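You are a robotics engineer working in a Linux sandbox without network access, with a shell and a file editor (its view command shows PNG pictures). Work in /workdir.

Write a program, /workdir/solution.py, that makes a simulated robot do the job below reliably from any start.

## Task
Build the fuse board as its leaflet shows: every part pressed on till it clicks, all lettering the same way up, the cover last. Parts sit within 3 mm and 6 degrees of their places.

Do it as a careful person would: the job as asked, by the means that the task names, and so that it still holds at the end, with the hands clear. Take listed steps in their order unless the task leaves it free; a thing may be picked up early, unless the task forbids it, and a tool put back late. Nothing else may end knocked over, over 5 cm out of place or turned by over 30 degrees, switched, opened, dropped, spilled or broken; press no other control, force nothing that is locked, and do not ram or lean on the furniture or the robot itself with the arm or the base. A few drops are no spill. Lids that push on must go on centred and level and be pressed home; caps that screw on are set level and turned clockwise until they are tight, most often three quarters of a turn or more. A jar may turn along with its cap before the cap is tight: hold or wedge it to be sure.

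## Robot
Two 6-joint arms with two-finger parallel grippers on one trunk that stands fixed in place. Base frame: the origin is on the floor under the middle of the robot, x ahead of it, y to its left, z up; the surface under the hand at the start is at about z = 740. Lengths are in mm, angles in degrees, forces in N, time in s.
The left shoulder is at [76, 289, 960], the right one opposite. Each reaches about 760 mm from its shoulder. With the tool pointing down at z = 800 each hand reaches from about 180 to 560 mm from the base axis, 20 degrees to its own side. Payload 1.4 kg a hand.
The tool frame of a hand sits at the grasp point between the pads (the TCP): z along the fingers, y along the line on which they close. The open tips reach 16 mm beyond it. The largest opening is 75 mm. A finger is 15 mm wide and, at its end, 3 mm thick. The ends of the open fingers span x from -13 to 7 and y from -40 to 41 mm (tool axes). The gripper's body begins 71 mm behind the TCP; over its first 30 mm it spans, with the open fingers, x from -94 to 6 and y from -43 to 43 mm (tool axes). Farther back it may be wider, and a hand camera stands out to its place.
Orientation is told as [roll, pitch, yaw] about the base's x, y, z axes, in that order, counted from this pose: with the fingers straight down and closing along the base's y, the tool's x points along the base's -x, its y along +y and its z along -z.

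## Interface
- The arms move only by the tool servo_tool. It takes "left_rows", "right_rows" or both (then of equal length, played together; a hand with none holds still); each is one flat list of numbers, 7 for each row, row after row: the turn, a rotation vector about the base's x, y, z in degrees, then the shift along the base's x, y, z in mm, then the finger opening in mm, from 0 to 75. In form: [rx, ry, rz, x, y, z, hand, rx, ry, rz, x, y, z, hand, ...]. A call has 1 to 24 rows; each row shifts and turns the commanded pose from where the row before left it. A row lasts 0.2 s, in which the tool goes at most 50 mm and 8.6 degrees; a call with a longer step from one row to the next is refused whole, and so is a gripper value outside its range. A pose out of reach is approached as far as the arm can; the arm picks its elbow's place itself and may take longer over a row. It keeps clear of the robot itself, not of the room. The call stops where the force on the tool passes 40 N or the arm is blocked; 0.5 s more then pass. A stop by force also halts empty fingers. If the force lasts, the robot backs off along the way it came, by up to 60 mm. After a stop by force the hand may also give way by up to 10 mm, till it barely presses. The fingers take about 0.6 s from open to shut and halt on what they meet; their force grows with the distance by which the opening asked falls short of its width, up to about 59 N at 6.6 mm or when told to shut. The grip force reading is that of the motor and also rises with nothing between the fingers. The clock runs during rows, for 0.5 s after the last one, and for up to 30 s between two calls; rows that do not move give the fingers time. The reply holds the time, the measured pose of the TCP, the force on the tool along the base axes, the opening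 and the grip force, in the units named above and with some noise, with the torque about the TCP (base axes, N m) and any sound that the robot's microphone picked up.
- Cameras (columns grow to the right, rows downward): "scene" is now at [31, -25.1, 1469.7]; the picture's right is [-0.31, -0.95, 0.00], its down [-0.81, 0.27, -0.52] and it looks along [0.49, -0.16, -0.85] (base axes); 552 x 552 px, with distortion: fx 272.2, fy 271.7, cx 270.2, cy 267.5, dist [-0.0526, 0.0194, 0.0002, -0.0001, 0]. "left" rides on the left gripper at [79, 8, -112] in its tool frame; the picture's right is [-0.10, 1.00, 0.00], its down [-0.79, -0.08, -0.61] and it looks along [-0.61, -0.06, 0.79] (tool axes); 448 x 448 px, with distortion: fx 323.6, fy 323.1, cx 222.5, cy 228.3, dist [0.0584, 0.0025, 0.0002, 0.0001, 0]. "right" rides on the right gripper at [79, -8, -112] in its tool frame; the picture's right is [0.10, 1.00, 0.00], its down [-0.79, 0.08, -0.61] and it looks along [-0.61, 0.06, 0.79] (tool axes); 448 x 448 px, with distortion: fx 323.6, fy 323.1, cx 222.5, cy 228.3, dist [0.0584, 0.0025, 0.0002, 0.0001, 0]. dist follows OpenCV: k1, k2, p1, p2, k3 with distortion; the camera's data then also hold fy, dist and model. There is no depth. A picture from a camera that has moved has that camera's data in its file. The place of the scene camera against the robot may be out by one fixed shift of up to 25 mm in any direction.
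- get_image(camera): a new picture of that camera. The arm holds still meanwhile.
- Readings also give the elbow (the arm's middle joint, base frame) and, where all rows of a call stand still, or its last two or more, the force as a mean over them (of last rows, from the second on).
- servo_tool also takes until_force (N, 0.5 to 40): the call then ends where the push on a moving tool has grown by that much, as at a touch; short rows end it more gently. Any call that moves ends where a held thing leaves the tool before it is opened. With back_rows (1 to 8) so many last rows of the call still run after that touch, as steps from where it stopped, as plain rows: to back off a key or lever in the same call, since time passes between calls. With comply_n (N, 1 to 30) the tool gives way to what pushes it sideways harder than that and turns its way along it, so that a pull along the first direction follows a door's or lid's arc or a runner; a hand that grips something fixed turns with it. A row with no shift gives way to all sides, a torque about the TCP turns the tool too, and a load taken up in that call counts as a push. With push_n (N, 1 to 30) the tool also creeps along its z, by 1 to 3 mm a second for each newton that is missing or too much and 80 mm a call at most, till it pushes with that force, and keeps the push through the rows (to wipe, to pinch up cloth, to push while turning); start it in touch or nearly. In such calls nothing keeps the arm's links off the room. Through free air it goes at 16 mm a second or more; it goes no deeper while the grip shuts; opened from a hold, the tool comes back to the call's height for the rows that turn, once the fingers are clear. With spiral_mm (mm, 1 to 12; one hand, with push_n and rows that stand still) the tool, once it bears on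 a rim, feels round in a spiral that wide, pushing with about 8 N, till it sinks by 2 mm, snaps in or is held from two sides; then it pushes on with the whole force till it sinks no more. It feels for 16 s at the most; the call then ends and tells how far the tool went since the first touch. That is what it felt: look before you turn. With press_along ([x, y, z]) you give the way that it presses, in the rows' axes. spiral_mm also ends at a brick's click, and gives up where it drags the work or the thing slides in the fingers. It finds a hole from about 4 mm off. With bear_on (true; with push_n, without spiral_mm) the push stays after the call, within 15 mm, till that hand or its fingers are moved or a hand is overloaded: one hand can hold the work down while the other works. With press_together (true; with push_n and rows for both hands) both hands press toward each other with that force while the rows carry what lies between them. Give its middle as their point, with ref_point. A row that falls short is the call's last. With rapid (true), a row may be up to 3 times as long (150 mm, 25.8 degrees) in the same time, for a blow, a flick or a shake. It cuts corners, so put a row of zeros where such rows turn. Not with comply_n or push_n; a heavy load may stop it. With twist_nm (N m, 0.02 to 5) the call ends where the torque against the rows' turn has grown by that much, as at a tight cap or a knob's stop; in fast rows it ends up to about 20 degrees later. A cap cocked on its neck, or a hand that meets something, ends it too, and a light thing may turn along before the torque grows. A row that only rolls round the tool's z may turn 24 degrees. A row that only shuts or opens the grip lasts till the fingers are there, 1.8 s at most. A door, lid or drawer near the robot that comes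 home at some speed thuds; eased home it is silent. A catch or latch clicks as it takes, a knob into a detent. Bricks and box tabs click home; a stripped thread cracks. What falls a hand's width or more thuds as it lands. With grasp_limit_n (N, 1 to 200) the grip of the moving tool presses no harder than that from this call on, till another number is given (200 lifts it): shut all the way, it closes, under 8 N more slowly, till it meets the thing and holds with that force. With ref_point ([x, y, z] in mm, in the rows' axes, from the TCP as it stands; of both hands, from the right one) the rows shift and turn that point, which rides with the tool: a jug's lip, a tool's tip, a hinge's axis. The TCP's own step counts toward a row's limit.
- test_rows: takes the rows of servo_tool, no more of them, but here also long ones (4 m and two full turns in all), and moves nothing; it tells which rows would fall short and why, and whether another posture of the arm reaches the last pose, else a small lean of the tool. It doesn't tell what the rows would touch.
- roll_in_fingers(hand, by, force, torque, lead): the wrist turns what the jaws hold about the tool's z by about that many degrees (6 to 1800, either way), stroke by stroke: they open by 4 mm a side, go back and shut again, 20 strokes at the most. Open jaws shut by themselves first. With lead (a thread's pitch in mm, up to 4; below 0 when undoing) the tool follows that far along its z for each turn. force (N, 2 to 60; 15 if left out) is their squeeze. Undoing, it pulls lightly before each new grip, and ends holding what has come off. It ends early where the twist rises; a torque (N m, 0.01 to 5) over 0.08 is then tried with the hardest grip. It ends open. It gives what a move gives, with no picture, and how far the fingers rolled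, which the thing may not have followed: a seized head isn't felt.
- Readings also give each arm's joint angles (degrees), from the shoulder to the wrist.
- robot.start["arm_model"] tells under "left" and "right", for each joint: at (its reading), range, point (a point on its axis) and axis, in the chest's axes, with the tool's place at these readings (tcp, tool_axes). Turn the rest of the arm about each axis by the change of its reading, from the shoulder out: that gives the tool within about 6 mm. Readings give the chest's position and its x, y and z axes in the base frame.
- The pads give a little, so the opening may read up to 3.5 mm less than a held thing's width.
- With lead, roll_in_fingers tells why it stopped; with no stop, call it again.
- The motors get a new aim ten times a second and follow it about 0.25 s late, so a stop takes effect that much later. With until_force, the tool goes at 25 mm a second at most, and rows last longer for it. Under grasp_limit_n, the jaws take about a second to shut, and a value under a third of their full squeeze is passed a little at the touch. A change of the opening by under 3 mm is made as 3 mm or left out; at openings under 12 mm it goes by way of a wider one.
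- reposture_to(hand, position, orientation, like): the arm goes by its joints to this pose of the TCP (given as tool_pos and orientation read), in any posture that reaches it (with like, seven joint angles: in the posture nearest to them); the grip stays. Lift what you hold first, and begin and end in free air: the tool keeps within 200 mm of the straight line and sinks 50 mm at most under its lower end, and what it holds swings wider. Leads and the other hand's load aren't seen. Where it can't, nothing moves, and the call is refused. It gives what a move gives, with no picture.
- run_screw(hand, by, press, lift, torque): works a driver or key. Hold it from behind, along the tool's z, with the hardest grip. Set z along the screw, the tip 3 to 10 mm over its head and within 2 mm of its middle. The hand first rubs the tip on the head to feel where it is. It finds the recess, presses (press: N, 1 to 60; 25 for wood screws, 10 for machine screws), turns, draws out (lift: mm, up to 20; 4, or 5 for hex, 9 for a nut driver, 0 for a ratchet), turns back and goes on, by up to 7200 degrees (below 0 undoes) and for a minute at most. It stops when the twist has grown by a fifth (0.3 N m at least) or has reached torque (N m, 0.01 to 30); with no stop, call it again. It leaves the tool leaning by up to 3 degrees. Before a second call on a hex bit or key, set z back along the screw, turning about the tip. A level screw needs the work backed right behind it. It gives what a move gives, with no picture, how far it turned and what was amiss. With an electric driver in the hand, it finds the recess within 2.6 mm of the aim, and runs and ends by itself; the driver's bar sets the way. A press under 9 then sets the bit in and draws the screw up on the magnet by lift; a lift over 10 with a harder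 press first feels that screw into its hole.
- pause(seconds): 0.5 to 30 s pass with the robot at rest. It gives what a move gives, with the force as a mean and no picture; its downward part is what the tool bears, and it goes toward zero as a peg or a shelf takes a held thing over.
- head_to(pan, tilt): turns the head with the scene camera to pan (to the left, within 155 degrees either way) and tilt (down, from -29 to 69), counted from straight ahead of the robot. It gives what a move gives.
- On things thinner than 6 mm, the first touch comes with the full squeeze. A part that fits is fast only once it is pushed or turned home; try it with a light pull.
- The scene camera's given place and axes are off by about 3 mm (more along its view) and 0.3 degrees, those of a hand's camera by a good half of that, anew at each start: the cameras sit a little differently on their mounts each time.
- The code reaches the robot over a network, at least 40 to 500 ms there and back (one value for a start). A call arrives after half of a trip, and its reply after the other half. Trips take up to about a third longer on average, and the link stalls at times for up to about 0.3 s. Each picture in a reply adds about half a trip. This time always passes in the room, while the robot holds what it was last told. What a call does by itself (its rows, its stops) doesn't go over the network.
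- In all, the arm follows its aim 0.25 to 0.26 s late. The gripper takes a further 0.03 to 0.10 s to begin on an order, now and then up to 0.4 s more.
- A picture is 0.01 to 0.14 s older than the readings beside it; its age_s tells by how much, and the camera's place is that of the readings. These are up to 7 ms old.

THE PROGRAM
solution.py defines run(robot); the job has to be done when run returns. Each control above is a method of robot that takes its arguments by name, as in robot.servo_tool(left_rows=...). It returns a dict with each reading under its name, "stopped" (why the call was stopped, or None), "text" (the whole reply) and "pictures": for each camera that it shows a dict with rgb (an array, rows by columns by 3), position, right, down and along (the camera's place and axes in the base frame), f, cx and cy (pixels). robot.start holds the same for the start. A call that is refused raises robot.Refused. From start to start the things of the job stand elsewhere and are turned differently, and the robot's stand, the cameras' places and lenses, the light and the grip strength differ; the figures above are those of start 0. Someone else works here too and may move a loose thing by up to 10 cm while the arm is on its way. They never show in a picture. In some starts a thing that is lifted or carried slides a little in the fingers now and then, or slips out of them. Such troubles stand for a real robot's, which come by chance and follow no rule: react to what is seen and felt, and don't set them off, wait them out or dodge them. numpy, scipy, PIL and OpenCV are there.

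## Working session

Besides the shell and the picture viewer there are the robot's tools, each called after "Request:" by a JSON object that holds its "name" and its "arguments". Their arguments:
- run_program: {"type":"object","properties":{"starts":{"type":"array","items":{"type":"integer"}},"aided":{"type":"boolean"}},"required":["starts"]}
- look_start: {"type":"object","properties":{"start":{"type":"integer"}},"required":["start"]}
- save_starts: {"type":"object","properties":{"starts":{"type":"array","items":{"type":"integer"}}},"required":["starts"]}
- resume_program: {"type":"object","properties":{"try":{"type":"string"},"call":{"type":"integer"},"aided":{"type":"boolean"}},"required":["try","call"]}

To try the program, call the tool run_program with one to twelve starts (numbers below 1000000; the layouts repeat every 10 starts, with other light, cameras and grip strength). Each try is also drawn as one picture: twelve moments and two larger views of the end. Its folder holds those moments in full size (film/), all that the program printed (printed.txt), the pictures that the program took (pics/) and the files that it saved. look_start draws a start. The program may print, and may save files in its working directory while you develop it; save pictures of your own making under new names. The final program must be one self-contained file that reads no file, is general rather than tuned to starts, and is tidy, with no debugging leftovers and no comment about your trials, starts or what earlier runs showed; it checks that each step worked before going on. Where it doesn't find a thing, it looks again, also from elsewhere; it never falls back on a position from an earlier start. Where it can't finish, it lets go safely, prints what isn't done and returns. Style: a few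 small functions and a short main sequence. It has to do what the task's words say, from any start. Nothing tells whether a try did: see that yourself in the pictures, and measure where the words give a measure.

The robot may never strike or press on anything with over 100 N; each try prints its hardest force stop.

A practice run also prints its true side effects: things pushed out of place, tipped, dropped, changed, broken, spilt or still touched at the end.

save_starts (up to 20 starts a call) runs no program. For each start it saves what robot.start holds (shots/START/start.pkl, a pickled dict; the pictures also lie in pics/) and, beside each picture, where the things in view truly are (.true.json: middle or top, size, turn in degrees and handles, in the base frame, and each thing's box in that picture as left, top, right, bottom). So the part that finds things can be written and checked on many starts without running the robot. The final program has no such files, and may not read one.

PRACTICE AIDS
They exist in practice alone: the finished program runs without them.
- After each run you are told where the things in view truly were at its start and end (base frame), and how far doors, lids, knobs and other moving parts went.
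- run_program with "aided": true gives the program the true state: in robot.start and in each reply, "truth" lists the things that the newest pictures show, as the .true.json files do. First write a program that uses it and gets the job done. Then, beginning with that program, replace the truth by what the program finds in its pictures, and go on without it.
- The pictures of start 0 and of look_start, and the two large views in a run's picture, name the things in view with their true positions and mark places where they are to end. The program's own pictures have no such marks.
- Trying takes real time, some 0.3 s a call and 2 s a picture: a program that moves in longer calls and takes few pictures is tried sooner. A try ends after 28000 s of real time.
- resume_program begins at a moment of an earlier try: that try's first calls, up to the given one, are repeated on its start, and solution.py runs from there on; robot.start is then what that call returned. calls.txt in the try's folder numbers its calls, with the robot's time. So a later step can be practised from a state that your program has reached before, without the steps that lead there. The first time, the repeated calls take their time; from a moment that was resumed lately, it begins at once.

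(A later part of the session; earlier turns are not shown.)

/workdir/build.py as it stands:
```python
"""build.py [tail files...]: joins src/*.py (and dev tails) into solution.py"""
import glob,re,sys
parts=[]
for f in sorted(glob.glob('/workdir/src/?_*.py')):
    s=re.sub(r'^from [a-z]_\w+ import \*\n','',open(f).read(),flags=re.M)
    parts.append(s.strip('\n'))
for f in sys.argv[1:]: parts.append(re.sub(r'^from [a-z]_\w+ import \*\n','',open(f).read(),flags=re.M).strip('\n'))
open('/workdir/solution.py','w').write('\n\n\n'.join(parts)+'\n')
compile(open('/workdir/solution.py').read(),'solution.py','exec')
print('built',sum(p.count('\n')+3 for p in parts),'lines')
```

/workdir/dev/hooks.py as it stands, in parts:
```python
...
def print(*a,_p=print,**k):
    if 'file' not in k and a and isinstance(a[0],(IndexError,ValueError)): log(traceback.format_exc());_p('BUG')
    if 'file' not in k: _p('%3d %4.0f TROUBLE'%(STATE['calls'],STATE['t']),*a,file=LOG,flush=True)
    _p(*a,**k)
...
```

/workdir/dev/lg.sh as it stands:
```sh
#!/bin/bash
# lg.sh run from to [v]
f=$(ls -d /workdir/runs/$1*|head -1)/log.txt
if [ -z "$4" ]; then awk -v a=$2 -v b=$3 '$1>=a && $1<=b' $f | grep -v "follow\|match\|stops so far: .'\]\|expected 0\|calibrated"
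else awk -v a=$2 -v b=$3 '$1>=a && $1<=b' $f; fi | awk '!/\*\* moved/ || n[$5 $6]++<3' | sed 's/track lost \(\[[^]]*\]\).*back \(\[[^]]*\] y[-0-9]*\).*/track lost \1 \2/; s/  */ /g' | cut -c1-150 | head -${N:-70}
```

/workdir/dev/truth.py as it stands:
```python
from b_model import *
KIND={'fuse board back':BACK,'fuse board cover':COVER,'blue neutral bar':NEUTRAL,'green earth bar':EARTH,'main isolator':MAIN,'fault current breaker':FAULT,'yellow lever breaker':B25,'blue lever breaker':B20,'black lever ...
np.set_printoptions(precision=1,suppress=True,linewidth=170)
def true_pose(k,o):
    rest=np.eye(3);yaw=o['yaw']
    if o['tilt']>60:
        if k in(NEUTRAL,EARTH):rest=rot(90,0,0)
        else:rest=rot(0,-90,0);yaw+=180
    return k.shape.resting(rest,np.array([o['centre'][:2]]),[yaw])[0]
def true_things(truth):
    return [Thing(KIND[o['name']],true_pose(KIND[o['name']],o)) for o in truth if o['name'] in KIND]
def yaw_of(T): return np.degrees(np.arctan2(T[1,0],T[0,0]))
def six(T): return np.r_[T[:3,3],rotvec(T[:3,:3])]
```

```bash
cd /workdir; N=90 dev/lg.sh 060 96 163 v | grep -v "peek\|match" | cut -c1-135; grep "blocked" runs/060*/log.txt | head -1
```

```text
 96 1943 follow 1 0 r - err [18.2 10.9 30.9] [ 0.11 -3.23 -1.81 -0.04 -2.58 -0.05] F [5.5, 0.5, 16.9]
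 97 1945 follow 1 0 r - err [22.2 11.1 36.7] [-0.24 -4.26 -1.51 -0.6 -3.35 -0.1 ] F [4.5, 0.7, 20.4]
 98 1946 follow 1 0 r - err [27.4 16.8 45.3] [ 0.12 -5.11 -2.24 -0.33 -4.11 0.05] F [-0.3, -0.7, 18.9]
 99 1948 follow 1 0 r - err [33.1 17.2 52.1] [-0.2 -5.7 -3.02 0.04 -4.78 0.1 ] F [-4.8, -0.9, 22.4]
100 1950 follow 1 0 r - err [37.6 22.1 57. ] [ 0.07 -6.28 -3.41 -0.08 -5.56 -0.04] F [-1.8, 0.2, 25.5]
101 1952 follow 1 0 r - err [42.3 22.5 59.8] [-0.28 -6.58 -3.78 -0.19 -6.34 -0.31] F [0.7, 0.7, 28.4]
102 1954 follow 1 0 r - err [46.9 28.1 66.4] [ 0.08 -7.33 -4.38 0.14 -7.11 -0.07] F [-1.0, -0.7, 29.2]
103 1956 follow 1 0 r - err [54.4 28.9 72.4] [-0.25 -8.35 -4.41 -0.6 -7.87 -0.1 ] F [4.7, 0.1, 33.7]
104 1959 !! servo_tool ['stopped in row 7 (right hand): the arm was blocked (hand on something outside); the commanded pose is now the 
105 1960 follow 1 0 r - err [64.2 35.1 92. ] [ -0.17 -10.77 -5.3 -0.11 -9.31 -0.17] F [-0.1, -0.2, 1.3]
107 1960 let_go [ 484.7 -193.6 827.8] [-0.1, -0.2, 1.3]
110 1966 follow 4 0 r - err [2.4 0.2 0.8] [ 0.02 0.41 -0.88 0.38 0.1 0.02] F [0.7, 0.2, -3.5]
110 1966 clicks 10
110 1966 PRESS blue breaker (9, 0, 5.3) clicks 10
111 1968 follow 5 1 r - err [1.5 0.6 0.5] [ 0.04 -0.05 -0.02 -0.34 -0.04 0.06] F [0.0, -0.9, -2.8]
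113 1970 follow 2 1 r - err [ 0.6 0.2 -0.5] [-0.04 0.35 -0.44 0.3 -0.12 0.08] F [0.7, 0.1, 3.9]
115 1974 follow 8 0 r - err [-0.7 -1.6 2.7] [-0.13 -0.04 -0.61 1.12 0.15 -0.06] F [1.9, 0.0, 5.9]
116 1976 follow 1 0 r - err [14.3 8.3 23.4] [-0.03 -2.34 -1.49 -0.15 -2.01 -0.07] F [-0.4, 0.0, 13.9]
117 1977 follow 1 0 r - err [18.2 11.2 30.9] [-0.03 -3.16 -1.95 0.05 -2.73 -0.09] F [0.6, 0.1, 14.8]
118 1979 follow 1 0 r - err [23.7 13.4 38.1] [-0.2 -3.87 -2.53 0.08 -3.53 -0.17] F [3.2, -0.1, 17.6]
119 1980 follow 1 0 r - err [29.6 16.9 45.2] [-0.19 -4.69 -2.98 -0.13 -4.33 -0.07] F [2.0, 0.6, 20.2]
120 1982 follow 1 0 r - err [32.6 20.6 50.7] [-0.06 -5.42 -3.21 -0.04 -5.06 -0.06] F [2.7, -0.5, 23.9]
121 1984 follow 1 0 r - err [38. 23.8 57.6] [-0.08 -6.32 -3.55 -0.16 -5.86 -0.08] F [2.6, 0.0, 24.3]
122 1986 follow 1 0 r - err [43.2 26.4 61.6] [-0.2 -6.93 -3.73 -0.55 -6.67 -0.11] F [1.3, 1.0, 27.5]
123 1988 follow 1 0 r - err [47.8 31. 66.5] [ 0.01 -7.49 -4.27 -0.41 -7.39 -0.02] F [1.8, 0.5, 27.9]
124 1990 follow 1 0 r - err [54.4 33.6 72.2] [-0.11 -8.24 -4.75 -0.56 -8.19 0.04] F [-2.4, -0.7, 31.5]
125 1992 follow 1 0 r - err [60.8 37.1 78.2] [-0.09 -9.02 -5.29 -0.6 -8.89 0.06] F [5.1, 1.2, 34.9]
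126 1995 follow 1 0 r - err [74.6 45.7 96.8] [ -0.24 -11.32 -6.05 -1.25 -11.32 0.62] F [6.0, 2.2, 6.3]
128 1995 let_go [ 481.9 -173.5 827. ] [6.0, 2.2, 6.3]
131 2002 follow 4 0 r - err [ 81.7 39.6 104.3] [ 0.51 2.79 -17.1 -7.94 -7.95 5.06] F [-7.6, -0.2, -4.4]
131 2002 clicks 10
131 2002 PRESS yellow breaker (-9, 0, 5.3) clicks 10
132 2005 follow 10 1 r - err [79.6 37.9 84.9] [ -1.12 2.16 -17.79 -2.19 -10.49 1.69] F [10.9, 0.7, 1.7]
134 2010 follow 14 1 r - err [74.8 40.2 65. ] [ -0.21 2.15 -14.14 -4.02 -8.67 2.94] F [10.5, 1.1, 1.7]
136 2015 follow 11 1 r - err [76. 44.6 85.7] [ 0.07 0.55 -15.42 -3.46 -9.18 1.83] F [10.9, 2.2, 1.1]
138 2020 follow 13 1 r - err [65.7 39.5 59.3] [ -0.11 2.28 -13.55 -2.59 -9.02 1.93] F [9.6, 2.8, 0.3]
140 2024 follow 10 1 r - err [70.5 41.3 83.7] [ -0.04 0.4 -15.24 -2.07 -9.01 1.14] F [10.7, 2.6, 0.4]
143 2033 follow 29 0 r - err [59.7 38.5 56.5] [-0.01 -0.01 -9.57 -3.91 -8.76 0.9 ] F [10.6, 1.6, 0.3]
144 2034 follow 1 0 r - err [68.5 35.6 82.8] [ 0.18 0.18 -12.06 -5.63 -6.71 2.53] F [1.2, 0.1, 3.2]
145 2037 follow 1 0 r - err [61.4 31.4 54.5] [ -0.71 2.15 -10.27 -5.3 -8.99 2.82] F [11.2, 2.8, -0.5]
146 2039 follow 1 0 r - err [70. 37.1 89.3] [ -0.32 -0.71 -12.17 -4.64 -8.91 2.96] F [11.7, 1.4, 1.9]
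147 2041 follow 1 0 r - err [55.9 36.2 54.7] [-0.22 0.6 -8.38 -5.36 -9.29 2.34] F [12.9, 1.9, -0.5]
148 2044 follow 1 0 r - err [58.2 38.1 58.4] [-0.07 0.37 -9.17 -4.64 -9.2 2.16] F [9.2, 1.8, -1.2]
149 2046 follow 1 0 r - err [57.4 38. 55.6] [-0.1 0.4 -9.15 -4.1 -9.29 1.83] F [11.4, 2.0, -1.3]
150 2048 follow 1 0 r - err [57.5 38.3 58.5] [-0.23 -0.4 -8.59 -4.18 -9.72 1.31] F [10.5, 1.2, -1.3]
151 2050 follow 1 0 r - err [52.6 38.1 57.7] [-0.11 -1.56 -6.88 -4.16 -9.62 1.58] F [9.7, 2.3, -2.5]
152 2052 follow 1 0 r - err [57.3 38.8 65.5] [-0.18 -2.45 -7.32 -4.02 -9.62 0.94] F [7.5, 1.9, -0.4]
153 2055 follow 1 0 r - err [57.5 38.9 69.3] [-0.26 -3.21 -7.24 -3.36 -9.84 0.7 ] F [8.8, 2.2, -1.1]
154 2057 follow 1 0 r - err [53.4 37.8 67.3] [-0.32 -4.12 -5.65 -3.65 -9.89 -0.11] F [6.0, 1.7, -1.2]
156 2057 let_go [ 539. -120.9 824.8] [6.0, 1.7, -1.2]
159 2063 follow 4 0 r - err [70.7 43.3 82.6] [ 0.98 6.48 -17.16 -9.04 -7.74 7.18] F [8.4, 2.5, 0.4]
159 2063 clicks 10
159 2063 PRESS fault current breaker (-36, 0, 5.3) clicks 10
160 2065 !! servo_tool ['right hand out of reach, approached as far as the arm can: row 5 (row 5: the arm is stretched; short by 9.0 mm
161 2066 TROUBLE the right arm fell short
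163 2066 let_go [ 702.3 -39. 1073.3] [4.7, 0.1, 0.3]
 34 1849    !! servo_tool ['stopped in row 7 (right hand): the arm was blocked (hand on something outside); the commanded pose is now the measured one'] stopped in row 7 (right hand): the arm was blocked (hand on something outside); the commanded pose is now the measured one
```

```bash
cd /workdir; head -3 runs/060_start307/calls.txt; grep -n " 199[0-9]\.\| 2000\." runs/060_start307/calls.txt; cat > dev/x9.py <<'EOF'
def run(robot):
    r=robot.servo_tool(right_rows=[0,0,0,0,0,0,0]*2);print(robot.start['text'][:900],robot.start['stopped'],{k:v for k,v in robot.start.items() if k not in('pictures','truth','arm_model','text')});print(r['text'][:1200])
EOF
python3 build.py dev/truth.py dev/hooks.py dev/x9.py
```

```text
1 1.0 s reposture_to
2 2.1 s reposture_to
3 7.1 s servo_tool
905:905 1992.1 s servo_tool
906:906 1994.9 s servo_tool
907:907 1995.2 s get_image
908:908 1995.7 s get_image
909:909 1997.5 s servo_tool
910:910 1998.8 s servo_tool
built 1831 lines
```

Request:
{"name": "resume_program", "arguments": {"try": "060_start307", "call": 906}}

```text
start 307: the program ran to its end; ended at 1996 s after 1 calls; force stops 0; side effects: wf breaker1 is still touched; picture: runs/061_start307/film.png
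truly, at the start (base frame, mm): fuse board back middle [494.0, -150.0, 752.0], turned 1.0 degrees; blue neutral bar middle [333.0, -211.0, 746.0], turned -89.0 degrees; green earth bar middle [321.0, -3.0, 746.0], turned -167.0 degrees; main isolator middle [585.0, -462.0, 758.0], turned 102.0 degrees; fault current breaker middle [569.0, -316.0, 758.0], turned 20.0 degrees; yellow lever breaker middle [456.0, -19.0, 778.0], turned -83.0 degrees; blue lever breaker middle [558.0, 104.0, 778.0], turned -113.0 degrees; black lever breaker middle [591.0, -12.0, 778.0], turned -107.0 degrees; black lever breaker middle [418.0, 74.0, 778.0], turned -66.0 degrees; green lever breaker middle [719.0, 132.0, 778.0], turned -63.0 degrees; green lever breaker middle [517.0, 46.0, 778.0], turned -101.0 degrees; fuse board cover middle [370.0, -415.0, 771.0], turned 82.0 degrees; screw foot middle [405.0, 330.0, 766.0], turned -90.0 degrees; screw foot middle [485.0, 330.0, 766.0], turned -90.0 degrees; thick pine block middle [445.0, 370.0, 753.0], turned -90.0 degrees; screw foot middle [405.0, 410.0, 766.0], turned -90.0 degrees
truly, at the end (base frame, mm): fuse board back middle [470.0, -167.0, 752.0], turned -80.0 degrees; blue neutral bar middle [521.0, -112.0, 757.0], turned -80.0 degrees; green earth bar middle [537.0, -201.0, 757.0], turned -80.0 degrees; main isolator middle [457.0, -96.0, 783.0], turned -79.0 degrees; fault current breaker middle [464.0, -132.0, 783.0], turned -79.0 degrees; yellow lever breaker middle [469.0, -159.0, 783.0], turned -80.0 degrees; blue lever breaker middle [472.0, -176.0, 783.0], turned -80.0 degrees; black lever breaker middle [478.0, -211.0, 783.0], turned -81.0 degrees; black lever breaker middle [475.0, -194.0, 783.0], turned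 -81.0 degrees; green lever breaker middle [485.0, -247.0, 783.0], turned -81.0 degrees; green lever breaker middle [481.0, -229.0, 783.0], turned -81.0 degrees; fuse board cover middle [370.0, -415.0, 771.0], turned 82.0 degrees; screw foot middle [405.0, 410.0, 766.0], turned -90.0 degrees; fuse board leaflet middle [787.0, -229.0, 873.0], turned -83.0 degrees; screw foot middle [405.0, 330.0, 766.0], turned -90.0 degrees; thick pine block middle [445.0, 370.0, 753.0], turned -90.0 degrees
rist_torque: [0.02, 0.01, -0.01]
left_width: 74.9
left_grip_force: 0.1
left_joint angles: [-41.8, -4.3, 0.0, 101.8, 74.7, 90.9, -11.5]
left_elbow: [60.0, 300.1, 1222.9]
right_tool_pos: [482.0, -172.2, 829.5]
right_orientation: [2.5, 2.8, -84.0]
right_ft_force: [5.6, 1.0, 6.5]
right_wrist_torque: [-0.01, 0.12, -0.09]
right_width: 0.0
right_grip_force: 41.8
right_joint angles: [10.1, 40.0, 0.0, 85.9, 51.4, 87.4, 94.3]
right_elbow: [247.1, -267.0, 1161.8]
right joints allow a turn about the tool's z of: [20.0, -220.0]
chest position: [-0.3, 0.0, 960.0]
chest axes: [[1.0, 0.0, 0.0001], [0.0, 1.0, 0.0], [-0.0001, 0.0, 1.0]]
head pan, tilt: [-14.9, 55.0]
stops so far: 5, the hardest at 40 N None {'stopped': None, 'time': 1994.9, 'left_tool_pos': [231.9, 469.0, 1006.7], 'left_orientation': [2.5, -7.5, 30.2], 'left_ft_force': [0.0, -0.1, -0.2], 'left_wrist_torque': [0.02, 0.01, -0.01], 'left_width': 74.9, 'left_grip_force': 0.1, 'left_joint angles': [-41.8, -4.3, 0.0, 101.8, 74.7, 90.9, -11.5], 'left_elbow': [60.0, 300.1, 1222.9], 'right_tool_pos': [482.0, -172.2, 829.5], 'right_orientation': [2.5, 2.8, -84.0], 'right_ft_force': [5.6, 1.0, 6.5], 'right_wrist_torque': [-0.01, 0.12, -0.09], 'right_width': 0.0, 'right_grip_force': 41.8, 'right_joint angles': [10.1, 40.0, 0.0, 85.9, 51.4, 87.4,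 94.3], 'right_elbow': [247.1, -267.0, 1161.8], "right joints allow a turn about the tool's z of": [20.0, -220.0], 'chest position': [-0.3, 0.0, 960.0], 'chest axes': [[1.0, 0.0, 0.0001], [0.0, 1.0, 0.0], [-0.0001, 0.0, 1.0]], 'head pan, tilt': [-14.9, 55.0], 'stops so far': '5, the hardest at 40 N'}
time: 1996.1
left_tool_pos: [231.9, 469.0, 1006.7]
left_orientation: [2.5, -7.5, 30.2]
left_ft_force: [0.2, 0.4, 0.3]
left_mean force: [-0.18, -0.22, -0.07]
left_wrist_torque: [-0.02, -0.03, -0.02]
left_width: 74.9
left_grip_force: 0.0
left_joint angles: [-41.8, -4.3, 0.0, 101.8, 74.7, 90.9, -11.5]
left_elbow: [60.0, 300.1, 1222.9]
right_tool_pos: [482.0, -172.3, 829.5]
right_orientation: [2.6, 2.8, -84.0]
right_ft_force: [6.5, 1.2, 5.6]
right_mean force: [5.94, 1.41, 5.69]
right_wrist_torque: [0.02, 0.17, -0.05]
right_width: 0.0
right_grip_force: 42.5
right_joint angles: [10.1, 40.0, 0.0, 85.9, 51.4, 87.4, 94.3]
right_elbow: [247.1, -267.0, 1161.8]
right joints allow a turn about the tool's z of: [20.0, -220.0]
chest position: [-0.3, 0.0, 960.0]
chest axes: [[1.0, 0.0, 0.0001], [0.0, 1.0, 0.0], [-0.0001, 0.0, 1.0]]
head pan, tilt: [-14.9, 55.0]
stops so far: 5, the hardest at 40 N
```

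```bash
cd /workdir && ls && cat src/e_arm.py
```

```text
build.py
crop.py
dev
kin0.py
lib
m.png
m2.png
mont.py
pics
runs
shots
solution.py
src
src_036
src_038
src_039
src_041
src_046
src_052b
start0
state.pkl
t.py
t2.py
tools_list.py
tplan.py
from c_vision import *
from d_plan import *
# ---------------------------------------------------------------- moving an arm

PARK = {'left': pose((240, 450, 1000), rot(0, 0, 30) @ DOWN), 'right': pose((240, -450, 1000), rot(0, 0, -30) @ DOWN)}
STIFFNESS = np.radians([80e3, 83e3, 76e3, 10e3, 10e3, 10e3])
FRICTION, FRICTION_BY_REACH = np.array([.38, .25, 1.1, 1.03, 1.13, .84]), np.array([0, .0036, 0, 0, 0, 0])
GENTLE, FIRM = 25, 200
LIKELY_ERROR = np.array([.3, .5, .5, 4, 2, 2, 30, 30, 30])


class Arm:
    """An arm with soft joints. Each joint is aimed past its goal by the lag that its friction causes."""

    def __init__(self, robot, side):
        self.robot, self.side, self.opening, self.squeeze = robot, side, 75.0, FIRM
        self.held, self.grasp, self.emptied = None, None, False
        self.bias, self.friction, self.moves = np.array([0, -.3, 0, -.1, 0, 0]), FRICTION, 0
        self.sightings, self.clicks, ERRORS[side] = [], 0, NO_ERROR
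        self.note(robot.start)
        view = View(robot.start['pictures'][side])
        self.mount = mount_votes(view, self.reading, self.width) - norm(MOUNT_SHIFTS, axis=1) / 80
        self.reset()

    @property
    def T(self):
        return tool_at(self.side, self.q)

    @property
    def parked(self):
        return apart(self.T, PARK[self.side])[0] < 40

    def note(self, reply):
        turn = Rotation.from_euler('xyz', reply[self.side + '_orientation'], degrees=True)
        self.reading = pose(reply[self.side + '_tool_pos'], turn.as_matrix() @ DOWN)
        self.q, self.width = joints_for(self.side, self.reading, NO_ERROR), reply[self.side + '_width']
        self.reply = self.listen(reply)

    def listen(self, reply):
        """Counts the parts that are heard to click on, less those that pop off."""
        heard = ''.join(line for line in reply['text'].splitlines() if line.startswith('heard'))
        self.clicks += heard.count('snap') - heard.count('pop')
        return reply

    def calibrate(self, shape, T):
        """Learns the arm's errors from a thing that is seen at T and must rest on the table; returns its pose anew."""
        seen, middle = inv(self.T) @ T, pose(shape.mid)
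        trust = min(1.3, shape.size / 110) * np.array([70, 70, 70, .5])
        self.sightings = self.sightings[-14:] + [(self.q, seen @ middle, (shape.settled(T) @ middle)[2], trust)]
        ahead = pose(SHOULDER[self.side] + (290, 0, 0), DOWN)
        home = joints_for(self.side, ahead, NO_ERROR)

        def misfit(error):
            off = [((tool_at(self.side, q, error) @ U)[2] - rest) * weight for q, U, rest, weight in self.sightings]
            drift = (tool_at(self.side, home, error) - ahead)[:3, 3]
            return np.r_[np.ravel(off), error / LIKELY_ERROR, drift / (2, 2, 4)]

        fit = least_squares(misfit, ERRORS[self.side], loss='soft_l1', f_scale=2, x_scale=LIKELY_ERROR, ftol=.01)
        ERRORS[self.side] = fit.x
        return self.T @ seen

    def reset(self):
        """Makes the commanded pose known by sending the arm to where it is."""
        self.aim = self.q
        self.note(self.robot.reposture_to(hand=self.side, position=list(self.reply[self.side + '_tool_pos']),
                                          orientation=list(self.reply[self.side + '_orientation'])))

    def send(self, aims, free=False):
        """Runs the command through joint angles and returns what was told. In free air a stop is a trouble."""
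        rows, told, aims = [], '', np.clip(aims, LOW + .5, HIGH - .5)
        for A, B in itertools.pairwise(tool_at(self.side, q, NO_ERROR) for q in [self.aim, *aims]):
            count = int(max(np.divide(apart(A, B), (48, 8.3)))) + 1
            rows += [[*rotvec(B[:3, :3] @ A[:3, :3].T) / count, *(B - A)[:3, 3] / count, self.opening]] * count
        for first in range(0, len(rows), 24):
            reply = self.robot.servo_tool(**{self.side + '_rows': np.ravel(rows[first:first + 24]).tolist()},
                                          grasp_limit_n=self.squeeze)
            told += reply['text']
            self.note(reply)
            if reply['stopped'] or 'out of reach' in told:
                self.emptied = 'left the tool' in told
                self.reset()
                if free or self.emptied:
                    raise Trouble(f'the {self.side} arm {reply["stopped"] or "fell short"}')
                return told
        self.aim = aims[-1]
        return told

    def torque_shift(self, q, force, point):
        """How far to aim the joints past their angles to push with a force at a point."""
        frames = np.array(chain(self.side, q)[:6])
        axes = np.einsum('ijk,ik->ij', frames[:, :3, :3], AXES) * SENSE[self.side][:, None]
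        return np.cross(axes, point - frames[:, :3, 3]) @ force / STIFFNESS

    def lag(self, q, way):
        """How far the joints trail their aims when they turn the given ways."""
        tool = tool_at(self.side, q)
        reach = norm((backed(tool, 100)[:3, 3] - SHOULDER[self.side])[:2])
        lag = self.bias + way * (self.friction + reach * FRICTION_BY_REACH)
        if self.held:
            thing, T = self.held
            lag += self.torque_shift(q, thing.kind.weight * UP, apply(tool @ T, thing.shape.mid))
        return lag

    def follow(self, path, free=True):
        """Moves the joints along a path; in free air the lags are learnt from where they end."""
        at, aim, aims, way, run = self.q, self.aim, [], np.zeros(6), np.zeros(6)
        for q in path:
            moving = abs(q - at) > .06
            turning = moving & (np.sign(q - at) != way)
            way, run = np.where(moving, np.sign(q - at), way), run * ~turning + abs(q - at) * moving
            if not aims:
                aims.append(np.where(turning, at + self.lag(at, .8 * way), aim))
            at, aim = np.where(moving, q, at), np.where(moving, q + self.lag(q, way), aim)
            aims.append(aim)
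        told = self.send(aims + [aim], free)
        if free:
            self.moves += 1
            miss = np.clip(at - self.q, -1, 1) * np.minimum(1, run) * max(.15, 1 / (self.moves + 2))
            self.bias, self.friction = self.bias + miss, self.friction + miss * way / 3
        return told

    def joints(self, tools):
        path = joints_for(self.side, np.array(tools))
        if not ((LOW < path) & (path < HIGH)).all():
            raise Trouble(f'the {self.side} arm does not reach there')
        return path

    def line(self, T, step=10, free=True):
        count = int(max(np.divide(apart(self.T, T), (step, step / 3)))) + 1
        return self.follow(self.joints([between(self.T, T, k / count) for k in range(1, count + 1)]), free)

    def travel(self, T, ground):
        """Goes to a pose by the lowest way that clears the things on the table."""
        points = hand_points(self.opening)
        if self.held:
            points = np.vstack([points, apply(self.held[1], self.held[0].shape.bulk)])
        self.follow(route(self.side, self.T, T, points, ground))

    def grip(self, opening):
        self.opening = opening
        return self.send([self.aim] * 2)

    def press(self, point, sideways=0):
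        """Pushes down at a point, harder and harder; tells whether something clicked."""
        q = self.q
        for force in range(9, 40, 3):
            told = self.follow([q + self.torque_shift(q, sideways - force * UP, point)], free=False)
            if 'snap' in told or 'stopped' in told:
                break
        return 'snap' in told

    def relax(self):
        """Eases a push down to one that the joints' friction holds."""
        aim = self.q + self.lag(self.q, 0) + self.torque_shift(self.q, -3 * UP, self.T[:3, 3])
        self.send(np.linspace(self.aim, aim, 4)[1:])

    def look(self):
        """A picture from the hand's camera, whose true place on the hand is learnt from the fingertips in it."""
        view = View(self.listen(self.robot.get_image(camera=self.side))['pictures'][self.side])
        if not self.held and self.width > 50:
            self.mount += mount_votes(view, self.reading, self.width)
        view.T = self.T @ pose(MOUNT_SHIFTS[self.mount.argmax()]) @ inv(self.reading) @ view.T
        view.hide_hand(self.T, self.width)
        return view
```

```bash
cd /workdir && cat src/h_fit.py src/i_main.py
```

```text
from g_task import *
# ---------------------------------------------------------------- fitting a part

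class Fit:
    """The way of a held part into its seat on the board."""

    def __init__(self, bench, arm, goal):
        self.arm, self.board, self.kind = arm, bench.board, arm.held[0].kind
        self.seat, self.T = inv(self.board.T) @ goal, self.board.T
        self.way = way_in(self.kind)

    def tool(self, change):
        """The tool's pose with the part shifted from its seat, and leaning."""
        return self.T @ off_seat(self.kind, self.seat, change) @ inv(self.arm.held[1])

    def look(self):
        """Finds board and part anew; returns the part's shift from its seat in the board's axes."""
        view = self.arm.look()
        self.T = locate(self.arm, view, self.board, self.T)
        self.board.T = self.board.shape.settled(self.T)
        gauge(self.arm, view, [(self.board.shape, self.T)])
        return (inv(self.T) @ self.arm.T @ self.arm.held[1] - self.seat)[:3, 3]

    def slide(self, lean, twist):
        """Goes the way into the seat, with some more lean and twist; tells whether the part clicked."""
        steps = np.vstack([np.linspace(a, b, 5)[1:] for a, b in itertools.pairwise(self.way)])
        if self.kind in MODULES:
            steps[:, 4:6] += lean, twist
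        elif self.kind is COVER:
            steps[:, 3:5] *= 1 + lean / 4
        point = (self.tool(np.zeros(6)) if self.kind is COVER else self.T @ self.seat)[:3, 3]
        path = self.arm.joints([self.tool(step[:6]) for step in steps])
        pushes = [self.arm.torque_shift(q, self.T[:3, :3] @ step[6:], point) for q, step in zip(path, steps)]
        return 'snap' in self.arm.follow(path + pushes, free=False)

    def seated(self, slack):
        """Whether the part is seen to lie in its seat."""
        return (abs(self.look()) < np.add(5 if self.kind is COVER else (3.5, 2.5, 4.2), slack)).all()

    def press(self):
        """Presses the part till it clicks. The cover is held too far from its middle for that, and is pressed later."""
        return self.kind is COVER or self.arm.press((self.T @ self.seat)[:3, 3], self.T[:3, :2] @ self.way[-1, 6:8])


def insert(bench, arm, goal):
    """Brings the held part into its seat, and tries that a few times in slightly different ways."""
    fit, ground = Fit(bench, arm, goal), bench.ground()
    if apply(inv(arm.held[1]), hand_points(arm.width))[:, 2].min() < 7.5:
        raise Trouble(f'the {fit.kind.name} is held too low')
    start, above = fit.way[0, :6], fit.way[0, :6].copy()
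    above[2] = max(start[2] + 10, 8 - ground.clearance(apply(goal, arm.held[0].shape.bulk), 16))
    arm.travel(fit.tool(above), ground)
    fit.look()
    arm.squeeze = FIRM
    arm.line(fit.tool(above))
    for slack, lean, twist in ((0, 0, 0), (.3, 1.2, 0), (.6, 1.5, .8), (.9, 2, -.8)):
        arm.line(fit.tool(start))
        fit.look()
        if fit.slide(lean, twist) or fit.seated(slack) and fit.press():
            bench.add(fit.kind)
            let_go(arm, arm.width + (7 if fit.kind in BARS else 12))
            return
        arm.relax()
        arm.line(raised(arm.T, start[2] - 5), 5, free=False)
    raise Trouble(f'the {fit.kind.name} does not click')


def press_home(bench, kind, seat):
    """Presses with the fingertips on a part in its place: on its top, or on both sides of the cover's window."""
    spot, opening = ((0, 0, 47), 64) if kind is COVER else ((0, 0, 28) if kind in BARS else (0, 6, 66), 0)
    board, point = bench.board, np.add(seat, spot)
    tools = {lean: backed(pose(point, rot(0, lean[0], 0) @ rot(0, 0, lean[1]) @ DOWN), 17)
             for lean in itertools.product(range(-24, 25, 6), (0, 180))}
    side, lean = max(itertools.product(SIDES, tools), key=lambda way: min(
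        15, *leeway(way[0], np.array([backed(board.T @ tools[way[1]], k) for k in (0, 50)]))) - abs(way[1][0]) / 3)
    arm = bench.arm(side)
    arm.opening = opening
    arm.travel(backed(board.T @ tools[lean], 50), bench.ground())
    T = line_up(arm, board, locate(arm, arm.look(), board, board.T), tools[lean])
    arm.line(raised(T @ tools[lean], -3), 5, free=False)
    arm.press(apply(T, point))
    let_go(arm, opening)


def fasten(bench, clicks):
    """Presses the fitted parts again, the last one first, till that many have clicked."""
    for kind, seat in bench.fitted[::-1]:
        if bench.clicks < clicks and (bench.steps or kind in MODULES):
            press_home(bench, kind, seat)


def close(bench):
    """Presses the cover home, once all that lies under it is fast."""
    fasten(bench, len(STEPS) - 1)
    press_home(bench, *STEPS[-1])
    fasten(bench, len(STEPS))
    bench.built = bench.clicks >= len(STEPS)
from h_fit import *
# ---------------------------------------------------------------- the job

MOVES_PER_PART, CLOSING_TRIES = 14, 5
AWKWARD = 32


def detours(bench, part, seat):
    """Moves that may help to fit an awkward part: of itself, the board or a neighbour. They cost what follows, too."""
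    board = bench.board
    near = [t for t in bench.things if t.kind in (*SMALL, COVER) and t is not part
            and norm(apply(t.T, t.shape.bulk)[:, :2] - part.spot, axis=1).min() < 120]
    for move in [plan_drag(part, bench.ground(part)), plan_back(board, bench.ground(board)),
                 *(plan_aside(t, bench.ground(t), part.spot) for t in near)]:
        if np.isfinite(move.cost):
            after = {t: Thing(t.kind, move.goal) if t is move.thing else t for t in bench.things}
            then = plan_fit(after.pop(part), Ground(after.values(), bench.floor), after[board], seat)
            yield move._replace(cost=MOVE_COST + move.cost / 2 + min(then.cost, 80))


def next_move(bench, kind, seat):
    """The best move toward fitting a part of this kind."""
    board, gain = bench.board, 3 if kind in (*BARS, MAIN) else 10
    for thing in (t for t in bench.things if t.perched):
        move = plan_aside(thing, bench.ground(thing), board.spot)
        if np.isfinite(move.cost):
            return move
    move = plan_back(board, bench.ground(board))
    if move.cost + gain < unhandy(board.T):
        return move
    parts = [t for t in bench.things if t.kind is kind]
    if not parts:
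        bench.doubt(kind)
        raise Trouble(f'the {kind.name} is not found')
    move = best(*(plan_fit(part, bench.ground(part), board, seat) for part in parts))
    if move.cost > AWKWARD:
        move = best(move, *(detour for part in parts for detour in detours(bench, part, seat)))
    if move.cost == np.inf:
        raise Trouble(f'no way is found to take the {kind.name}')
    return move


def work(bench):
    """Looks at the table and makes one move."""
    bench.survey()
    if not bench.steps:
        return close(bench)
    fasten(bench, len(bench.fitted))
    move = next_move(bench, *bench.steps[0])
    try:
        if isinstance(move.grasp, Touch):
            drag(bench, move)
        else:
            (insert if move.final else put_down)(bench, pick(bench, move), move.goal)
    except (Trouble, bench.robot.Refused):
        move.thing.kind.failed.append((move.side, move.grasp))
        raise


def recover(bench):
    """Puts what is still held back where it came from, and frees the hands."""
    for arm in bench.arms.values():
        if arm.held and arm.width > 2 and not arm.emptied:
            put_back(bench, arm)
        elif arm.opening == 0:
            if arm.held:
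                bench.forget(Thing(arm.held[0].kind, arm.T @ arm.held[1]))
            let_go(arm, arm.width + 16)


def clear_hands(bench):
    bench.park(*SIDES)


def attempt(action, bench):
    """Does something, and tells whether that went without trouble."""
    try:
        recover(bench)
        action(bench)
        return True
    except (Trouble, bench.robot.Refused, IndexError, ValueError) as trouble:
        print(trouble)
        return False


def run(robot):
    bench, moves = Bench(robot), Counter()
    while not bench.built and moves[len(bench.steps)] < (MOVES_PER_PART if bench.steps else CLOSING_TRIES):
        moves[len(bench.steps)] += 1
        attempt(work, bench)
    for _ in range(3):
        if attempt(clear_hands, bench):
            break
    if bench.steps:
        print('Not fitted: ' + ', '.join(kind.name for kind, _ in bench.steps))
    else:
        print('The fuse board is built.' if bench.built else 'Not every part was heard to click.')
```

```bash
cd /workdir && cat src/f_bench.py src/g_task.py
```

```text
from d_find import *
from e_arm import *
# ---------------------------------------------------------------- keeping track of the table

SPOTS = np.pad(MAP_START + CELL * np.stack(np.indices(MAP_SIZE), -1), ((0, 0), (0, 0), (0, 1)))
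HEAD_PANS = (-15, -25, -5)
NOOKS = [(x, y, 0) for x in (-70, 70) for y in (-60, 60)]


class Bench:
    """The robot, and what it knows of the things on the table."""

    def __init__(self, robot):
        self.robot, self.arms = robot, {side: Arm(robot, side) for side in SIDES}
        self.back, self.steps, self.things, self.lost, self.built = BACK, list(STEPS), [], [], False
        self.floor, self.shift, self.sightings, self.doubts = np.full(MAP_SIZE, OFF), np.zeros(3), [], 0

    @property
    def board(self):
        for thing in self.things:
            if thing.kind is self.back:
                return thing
        raise Trouble('the back is not found')

    @property
    def clicks(self):
        """How many parts have clicked on and have not popped off again."""
        return sum(arm.clicks for arm in self.arms.values())

    @property
    def fitted(self):
        return STEPS[:len(STEPS) - len(self.steps)]

    @property
    def wanted(self):
        return [kind for kind in SMALL if kind in dict(self.steps)]

    def missing(self):
        return Counter([LEAFLET, self.back, *(kind for kind, _ in self.steps)]) - Counter(t.kind for t in self.things)

    def add(self, kind):
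        """Makes the part of the next step one with the board."""
        board, kind.failed, self.doubts = self.board, [], 0
        boxes = board.shape.boxes + shifted(kind.shape.boxes, self.steps.pop(0)[1])
        self.back = Kind('board', boxes, 3, board.kind.weight + kind.weight, holds=RAIL)
        self.things = [Thing(self.back, board.T) if t is board else t for t in self.things]

    def forget(self, thing):
        self.things = [t for t in self.things if t is not thing]
        self.lost.append(thing)

    def doubt(self, kind):
        """Has the next survey look for a part from elsewhere: also on the big things, and among surplus parts."""
        surplus = Counter(t.kind for t in self.things if t.kind in SMALL) - Counter(kind for kind, _ in self.steps)
        self.things = [t for t in self.things if t.kind not in surplus]
        nooks = [t.T @ pose(nook) for t in self.things if t.kind in (self.back, COVER) for nook in NOOKS]
        self.lost.append(Thing(kind, nooks[self.doubts % len(nooks)]))
        self.doubts += 1

    def ground(self, *without):
        return Ground([t for t in self.things if t not in without], self.floor)

    def park(self, *sides):
        for arm in (self.arms[side] for side in sides):
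            if not arm.parked:
                arm.travel(PARK[arm.side], self.ground())

    def arm(self, side):
        """An arm to work with; the other one is taken out of its way."""
        self.park(*set(SIDES) - {side})
        if self.arms[side].parked:
            self.arms[side].reset()
        return self.arms[side]

    def overview(self):
        """A picture from the head, with the arms out of the way."""
        self.park(*SIDES)
        self.robot.head_to(pan=HEAD_PANS[self.doubts % 3], tilt=55)
        view = View(self.robot.get_image(camera='scene')['pictures']['scene'])
        view.T[:3, 3] += self.shift
        return Paint(view)

    def track(self, paint):
        """Follows the known things in a picture from the head, and returns those that it does not show."""
        lost = []
        for thing in self.things:
            score, T = paint.slide(thing.shape, thing.T, 24, 30)
            if thing.kind not in SMALL:
                shoved = paint.slide(thing.shape, thing.T, 110, 14)[1]
                score, T = ranked([(score + .015, T), *(paint.polish(thing.shape, U) for U in (T, shoved))])[0]
            if score > (.22 if thing.kind in SMALL else .45) and not thing.perched:
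                thing.T = T
                paint.claim(thing.shape, T)
            else:
                lost.append(thing)
        return lost

    def chart(self, paint):
        """Maps the table's top and the clutter that no known thing explains; bulky clutter gets a wide berth."""
        top = paint.top()
        odd = top * ~paint.table * ~paint.shaded * (1 - cv2.dilate(paint.taken, np.ones((7, 7))))
        kinds = top + cv2.morphologyEx(odd, cv2.MORPH_OPEN, np.ones((4, 4)))
        self.floor = paint.view.at(kinds, paint.view.project(pose((0, 0, TABLE)), SPOTS))
        self.floor[cv2.dilate(cv2.erode(np.uint8(self.floor == CLUTTER), disc(12)), disc(44)) > 0] = CLUTTER

    def calibrate(self, paint, thing):
        """Shifts the head camera so that it sees things where the hands' cameras do."""
        eye = paint.view.T[:3, 3]
        eye -= self.shift
        score, T = paint.slide(thing.shape, thing.T, 40, 30)
        if score > .5:
            ray = unit(apply(T, thing.shape.mid) - eye)
            self.sightings.append((np.eye(3) - np.outer(ray, ray), thing.middle - eye))
            self.shift = np.linalg.solve(sum(across for across, _ in self.sightings) + .2 * np.eye(3),
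                                         sum(across @ way for across, way in self.sightings))
        eye += self.shift

    def views(self, spot, distance):
        """Looks at a spot with a hand's camera, then from a second side; yields the arm and its picture."""
        ground = self.ground()
        views = viewpoints(np.r_[spot, TABLE + 25], distance, ground)
        views = views[len(views) * (self.doubts % 4) // 20:]
        for side, tool in views[:1] + [v for v in views if apart(v[1], views[0][1])[1] > 60][:1]:
            arm = self.arm(side)
            arm.opening = 75
            arm.travel(tool, ground)
            yield arm, Paint(arm.look())

    def inspect(self, spot, kinds, distance):
        """What a hand's camera makes out on the table at a spot; None if nothing."""
        known = [t for t in self.things if t.kind in SMALL or t.kind not in kinds]
        for arm, paint in self.views(spot, distance):
            score, T, kind = identify(paint, kinds, spot, 35, known)
            if score > (.37 if kind in BARS else .42):
                return Thing(kind, kind.shape.settled(arm.calibrate(kind.shape, T)))

    def retrace(self, lost):
        """Looks for a part where it was last known to be; it may have come to lie on something."""
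        for _, paint in self.views(lost.spot, 150):
            score, T = rummage(paint, lost.kind, lost.spot, self.things)
            thing = Thing(lost.kind, T)
            if score > .47:
                return self.things.append(thing if thing.perched else Thing(lost.kind, lost.shape.settled(T)))

    def search(self, paint):
        """Finds what is missing: the head's picture tells where to look, a hand's camera what lies there."""
        for kind in [kind for kind in self.missing() if kind not in SMALL]:
            score, T = find(paint, kind)
            if score < .45:
                continue
            self.things.append(Thing(kind, T))
            if kind is not LEAFLET:
                self.chart(paint)
                self.calibrate(paint, self.inspect(self.things[-1].spot, [kind], 170) or self.things[-1])
                self.things[-1].T = T = paint.slide(kind.shape, T, 30, 30)[1]
            paint.claim(kind.shape, T)
        self.chart(paint)
        for _ in range(sum(self.missing().values()) + 4):
            spots = blobs(paint)
            if not self.missing() or not spots:
                break
            thing = self.inspect(spots[0], self.wanted, 110)
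            if thing:
                self.calibrate(paint, thing)
                self.things.append(thing)
                paint.claim(thing.shape, paint.slide(thing.shape, thing.T, 20, 30)[1])
            if not thing or norm(thing.spot - spots[0]) > 35:
                paint.claim(MARKER, pose((*spots[0], TABLE + 25)))

    def survey(self):
        """Brings the knowledge of the table up to date."""
        paint = self.overview()
        for thing in self.track(paint):
            self.forget(thing)
        if self.missing():
            self.search(paint)
            paint = self.overview()
            for thing in self.track(paint):
                paint.claim(thing.shape, thing.T)
        self.chart(paint)
        for thing in self.lost[:-3:-1]:
            if thing.kind in SMALL and thing.kind in self.missing():
                self.retrace(thing)
from f_bench import *
# ---------------------------------------------------------------- picking up and putting down

HALF_TURN = pose(R=rot(0, 0, 180))


def widening(view, shape, guess, frame, tries, others):
    """The best match of a shape; a wider try (doubt, span) is made if the first is poor, and kept if clearly better."""
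    score, T = match(view, shape, Guess(guess, frame, tries[0][0]), tries[0][1], others)
    wider = match(view, shape, Guess(guess, frame, tries[1][0]), tries[1][1], others) if score < .47 else (0, T)
    return wider if wider[0] > score + .05 else (score, T)


def locate(arm, view, thing, T):
    """The pose of a thing near T as the hand's camera shows it."""
    others = [(arm.held[0].shape, arm.T @ arm.held[1])] if arm.held else []
    tries = (np.repeat((4, 1.2), 3), 10), (np.repeat((10, 2.5), 3), 40)
    score, T = widening(view, thing.shape, T, pose(arm.T[:3, 3]), tries, others)
    if score < .25:
        raise Trouble(f'the {thing.kind.name} is not where it should be')
    return T


def gauge(arm, view, others=()):
    """Measures how the held thing sits between the fingers."""
    thing, T = arm.held
    tries = ((1.5, .7, 1.5, .7, 1.5, .7), 8), ((4, 1.5, 4, .7, 4, .7), 18)
    score, T = widening(view, thing.shape, arm.T @ T, arm.T, tries, others)
    if score > .25:
        arm.held = thing, inv(arm.T) @ T
    return score


def recognise(bench, arm, thing):
    """The pose of the thing before the hand; what is known of it is put right if it is not as expected."""
    paint, others = Paint(arm.look()), [t for t in bench.things if t is not thing]
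    score, T, kind = judge(paint, thing.kind, Guess(thing.T, pose(arm.T[:3, 3]), (10, 10, 10, 2.5, 2.5, 4)), 40)
    spot = Thing(kind, T).spot if score > .3 else thing.spot
    afresh = identify(paint, bench.wanted if kind in SMALL else [kind], spot, 25, others)
    score, T, kind = ranked([(score + .04, T, kind), afresh])[0]
    if score > .4:
        T = arm.calibrate(kind.shape, T)
        for U in (T, T @ HALF_TURN)[:1 + (kind in (*BARS, COVER))]:
            if kind is thing.kind and max(np.divide(apart(U, thing.T), (30, 14))) < 1:
                return U
        bench.things.append(Thing(kind, kind.shape.settled(T)))
    bench.forget(thing)
    raise Trouble(f'the {thing.kind.name} is not as expected')


def line_up(arm, thing, T, tool):
    """Brings the hand in line with a pose in the thing's frame, a little short of it; returns the thing's pose."""
    for _ in range(4):
        arm.line(backed(T @ tool, 33))
        T = locate(arm, arm.look(), thing, T)
        if norm((inv(arm.T) @ T @ tool)[:2, 3] * (.7, 1)) < 3:
            break
    return T


def reach(bench, move):
    """Brings the hand to its place on a thing; returns the arm and the thing's pose."""
    arm, thing, tool = bench.arm(move.side), move.thing, move.grasp.T
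    arm.opening = move.grasp.opening or 75
    arm.travel(backed(thing.T @ tool, LOOK_FROM), bench.ground())
    T = locate(arm, arm.look(), thing, thing.T) if thing.perched else recognise(bench, arm, thing)
    arm.opening = move.grasp.opening
    T = line_up(arm, thing, T, tool)
    arm.line(T @ tool, 5, free=False)
    return arm, T


def pick(bench, move):
    """Grips and lifts a thing, and returns the arm that holds it."""
    (arm, T), thing, grasp = reach(bench, move), move.thing, move.grasp
    miss = inv(arm.T) @ T @ grasp.T
    arm.grip(0)
    if abs(arm.width - grasp.width + 1) > 3.5:
        raise Trouble(f'the grip on the {thing.kind.name} failed')
    bench.things.remove(thing)
    arm.held = thing, pose(miss[:3, 3] * (1, 0, 1), rot(0, rotvec(miss[:3, :3])[1], 0)) @ inv(grasp.T)
    arm.grasp, arm.squeeze = grasp, GENTLE if thing.kind in SMALL else FIRM
    arm.follow(arm.joints(lifted(arm.side, arm.T, 30)))
    gauge(arm, arm.look())
    return arm


def let_go(arm, opening):
    arm.held, arm.emptied, arm.squeeze = None, False, FIRM
    arm.relax()
    arm.grip(min(75, opening))
    arm.line(backed(arm.T, 35), free=False)


def put_down(bench, arm, goal):
    """Lowers the held thing at a place till the table bears it."""
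    arm.travel(raised(goal @ inv(arm.held[1]), 25), bench.ground())
    gauge(arm, arm.look())
    thing, held = arm.held
    tool = goal @ inv(held)
    for depth in range(-3, 45, 5):
        arm.line(raised(tool, -depth), 7, free=False)
        if arm.T[2, 3] > tool[2, 3] - depth + 5:
            break
    thing.T = thing.shape.settled(arm.T @ held)
    bench.things.append(thing)
    let_go(arm, arm.width + 16)


def put_back(bench, arm):
    """Puts the held thing down where it came from; if that fails, picks another place for the next try."""
    thing, ground = arm.held[0], bench.ground()
    try:
        put_down(bench, arm, thing.T)
    except (Trouble, bench.robot.Refused):
        goals, cramped = places(thing.kind, ground, [thing.shape.settled(thing.T)[:3, :3]])
        if arm.held and len(goals):
            costs = grasp_costs(thing.kind, goals, ground, [arm.grasp])[:, SIDES.index(arm.side), 0] + cramped
            thing.T = goals[(costs + 20 * (norm(goals[:, :2, 3] - thing.spot, axis=1) < 60)).argmin()]
        raise


def drag(bench, move):
    """Draws a thing over the table with the shut fingertips on its top."""
    arm, T = reach(bench, move)
    tools = [pose(shift) @ T @ move.grasp.T for shift in np.linspace(0, (move.goal - move.thing.T)[:3, 3], 14)]
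    push = 5 + 1.5 * max(1.3, move.thing.kind.weight)
    forces = np.outer(np.arange(14) > 0, .4 * push * unit((tools[-1] - tools[0])[:3, 3])) - push * UP
    path = [q + arm.torque_shift(q, force, U[:3, 3]) for q, force, U in zip(arm.joints(tools), forces, tools)]
    arm.follow(path, free=False)
    if arm.T[2, 3] < tools[-1][2, 3] - 9:
        raise Trouble(f'the fingers slid off the {move.thing.kind.name}')
    move.thing.T = move.thing.shape.settled(arm.T @ inv(move.grasp.T))
    let_go(arm, 0)
```

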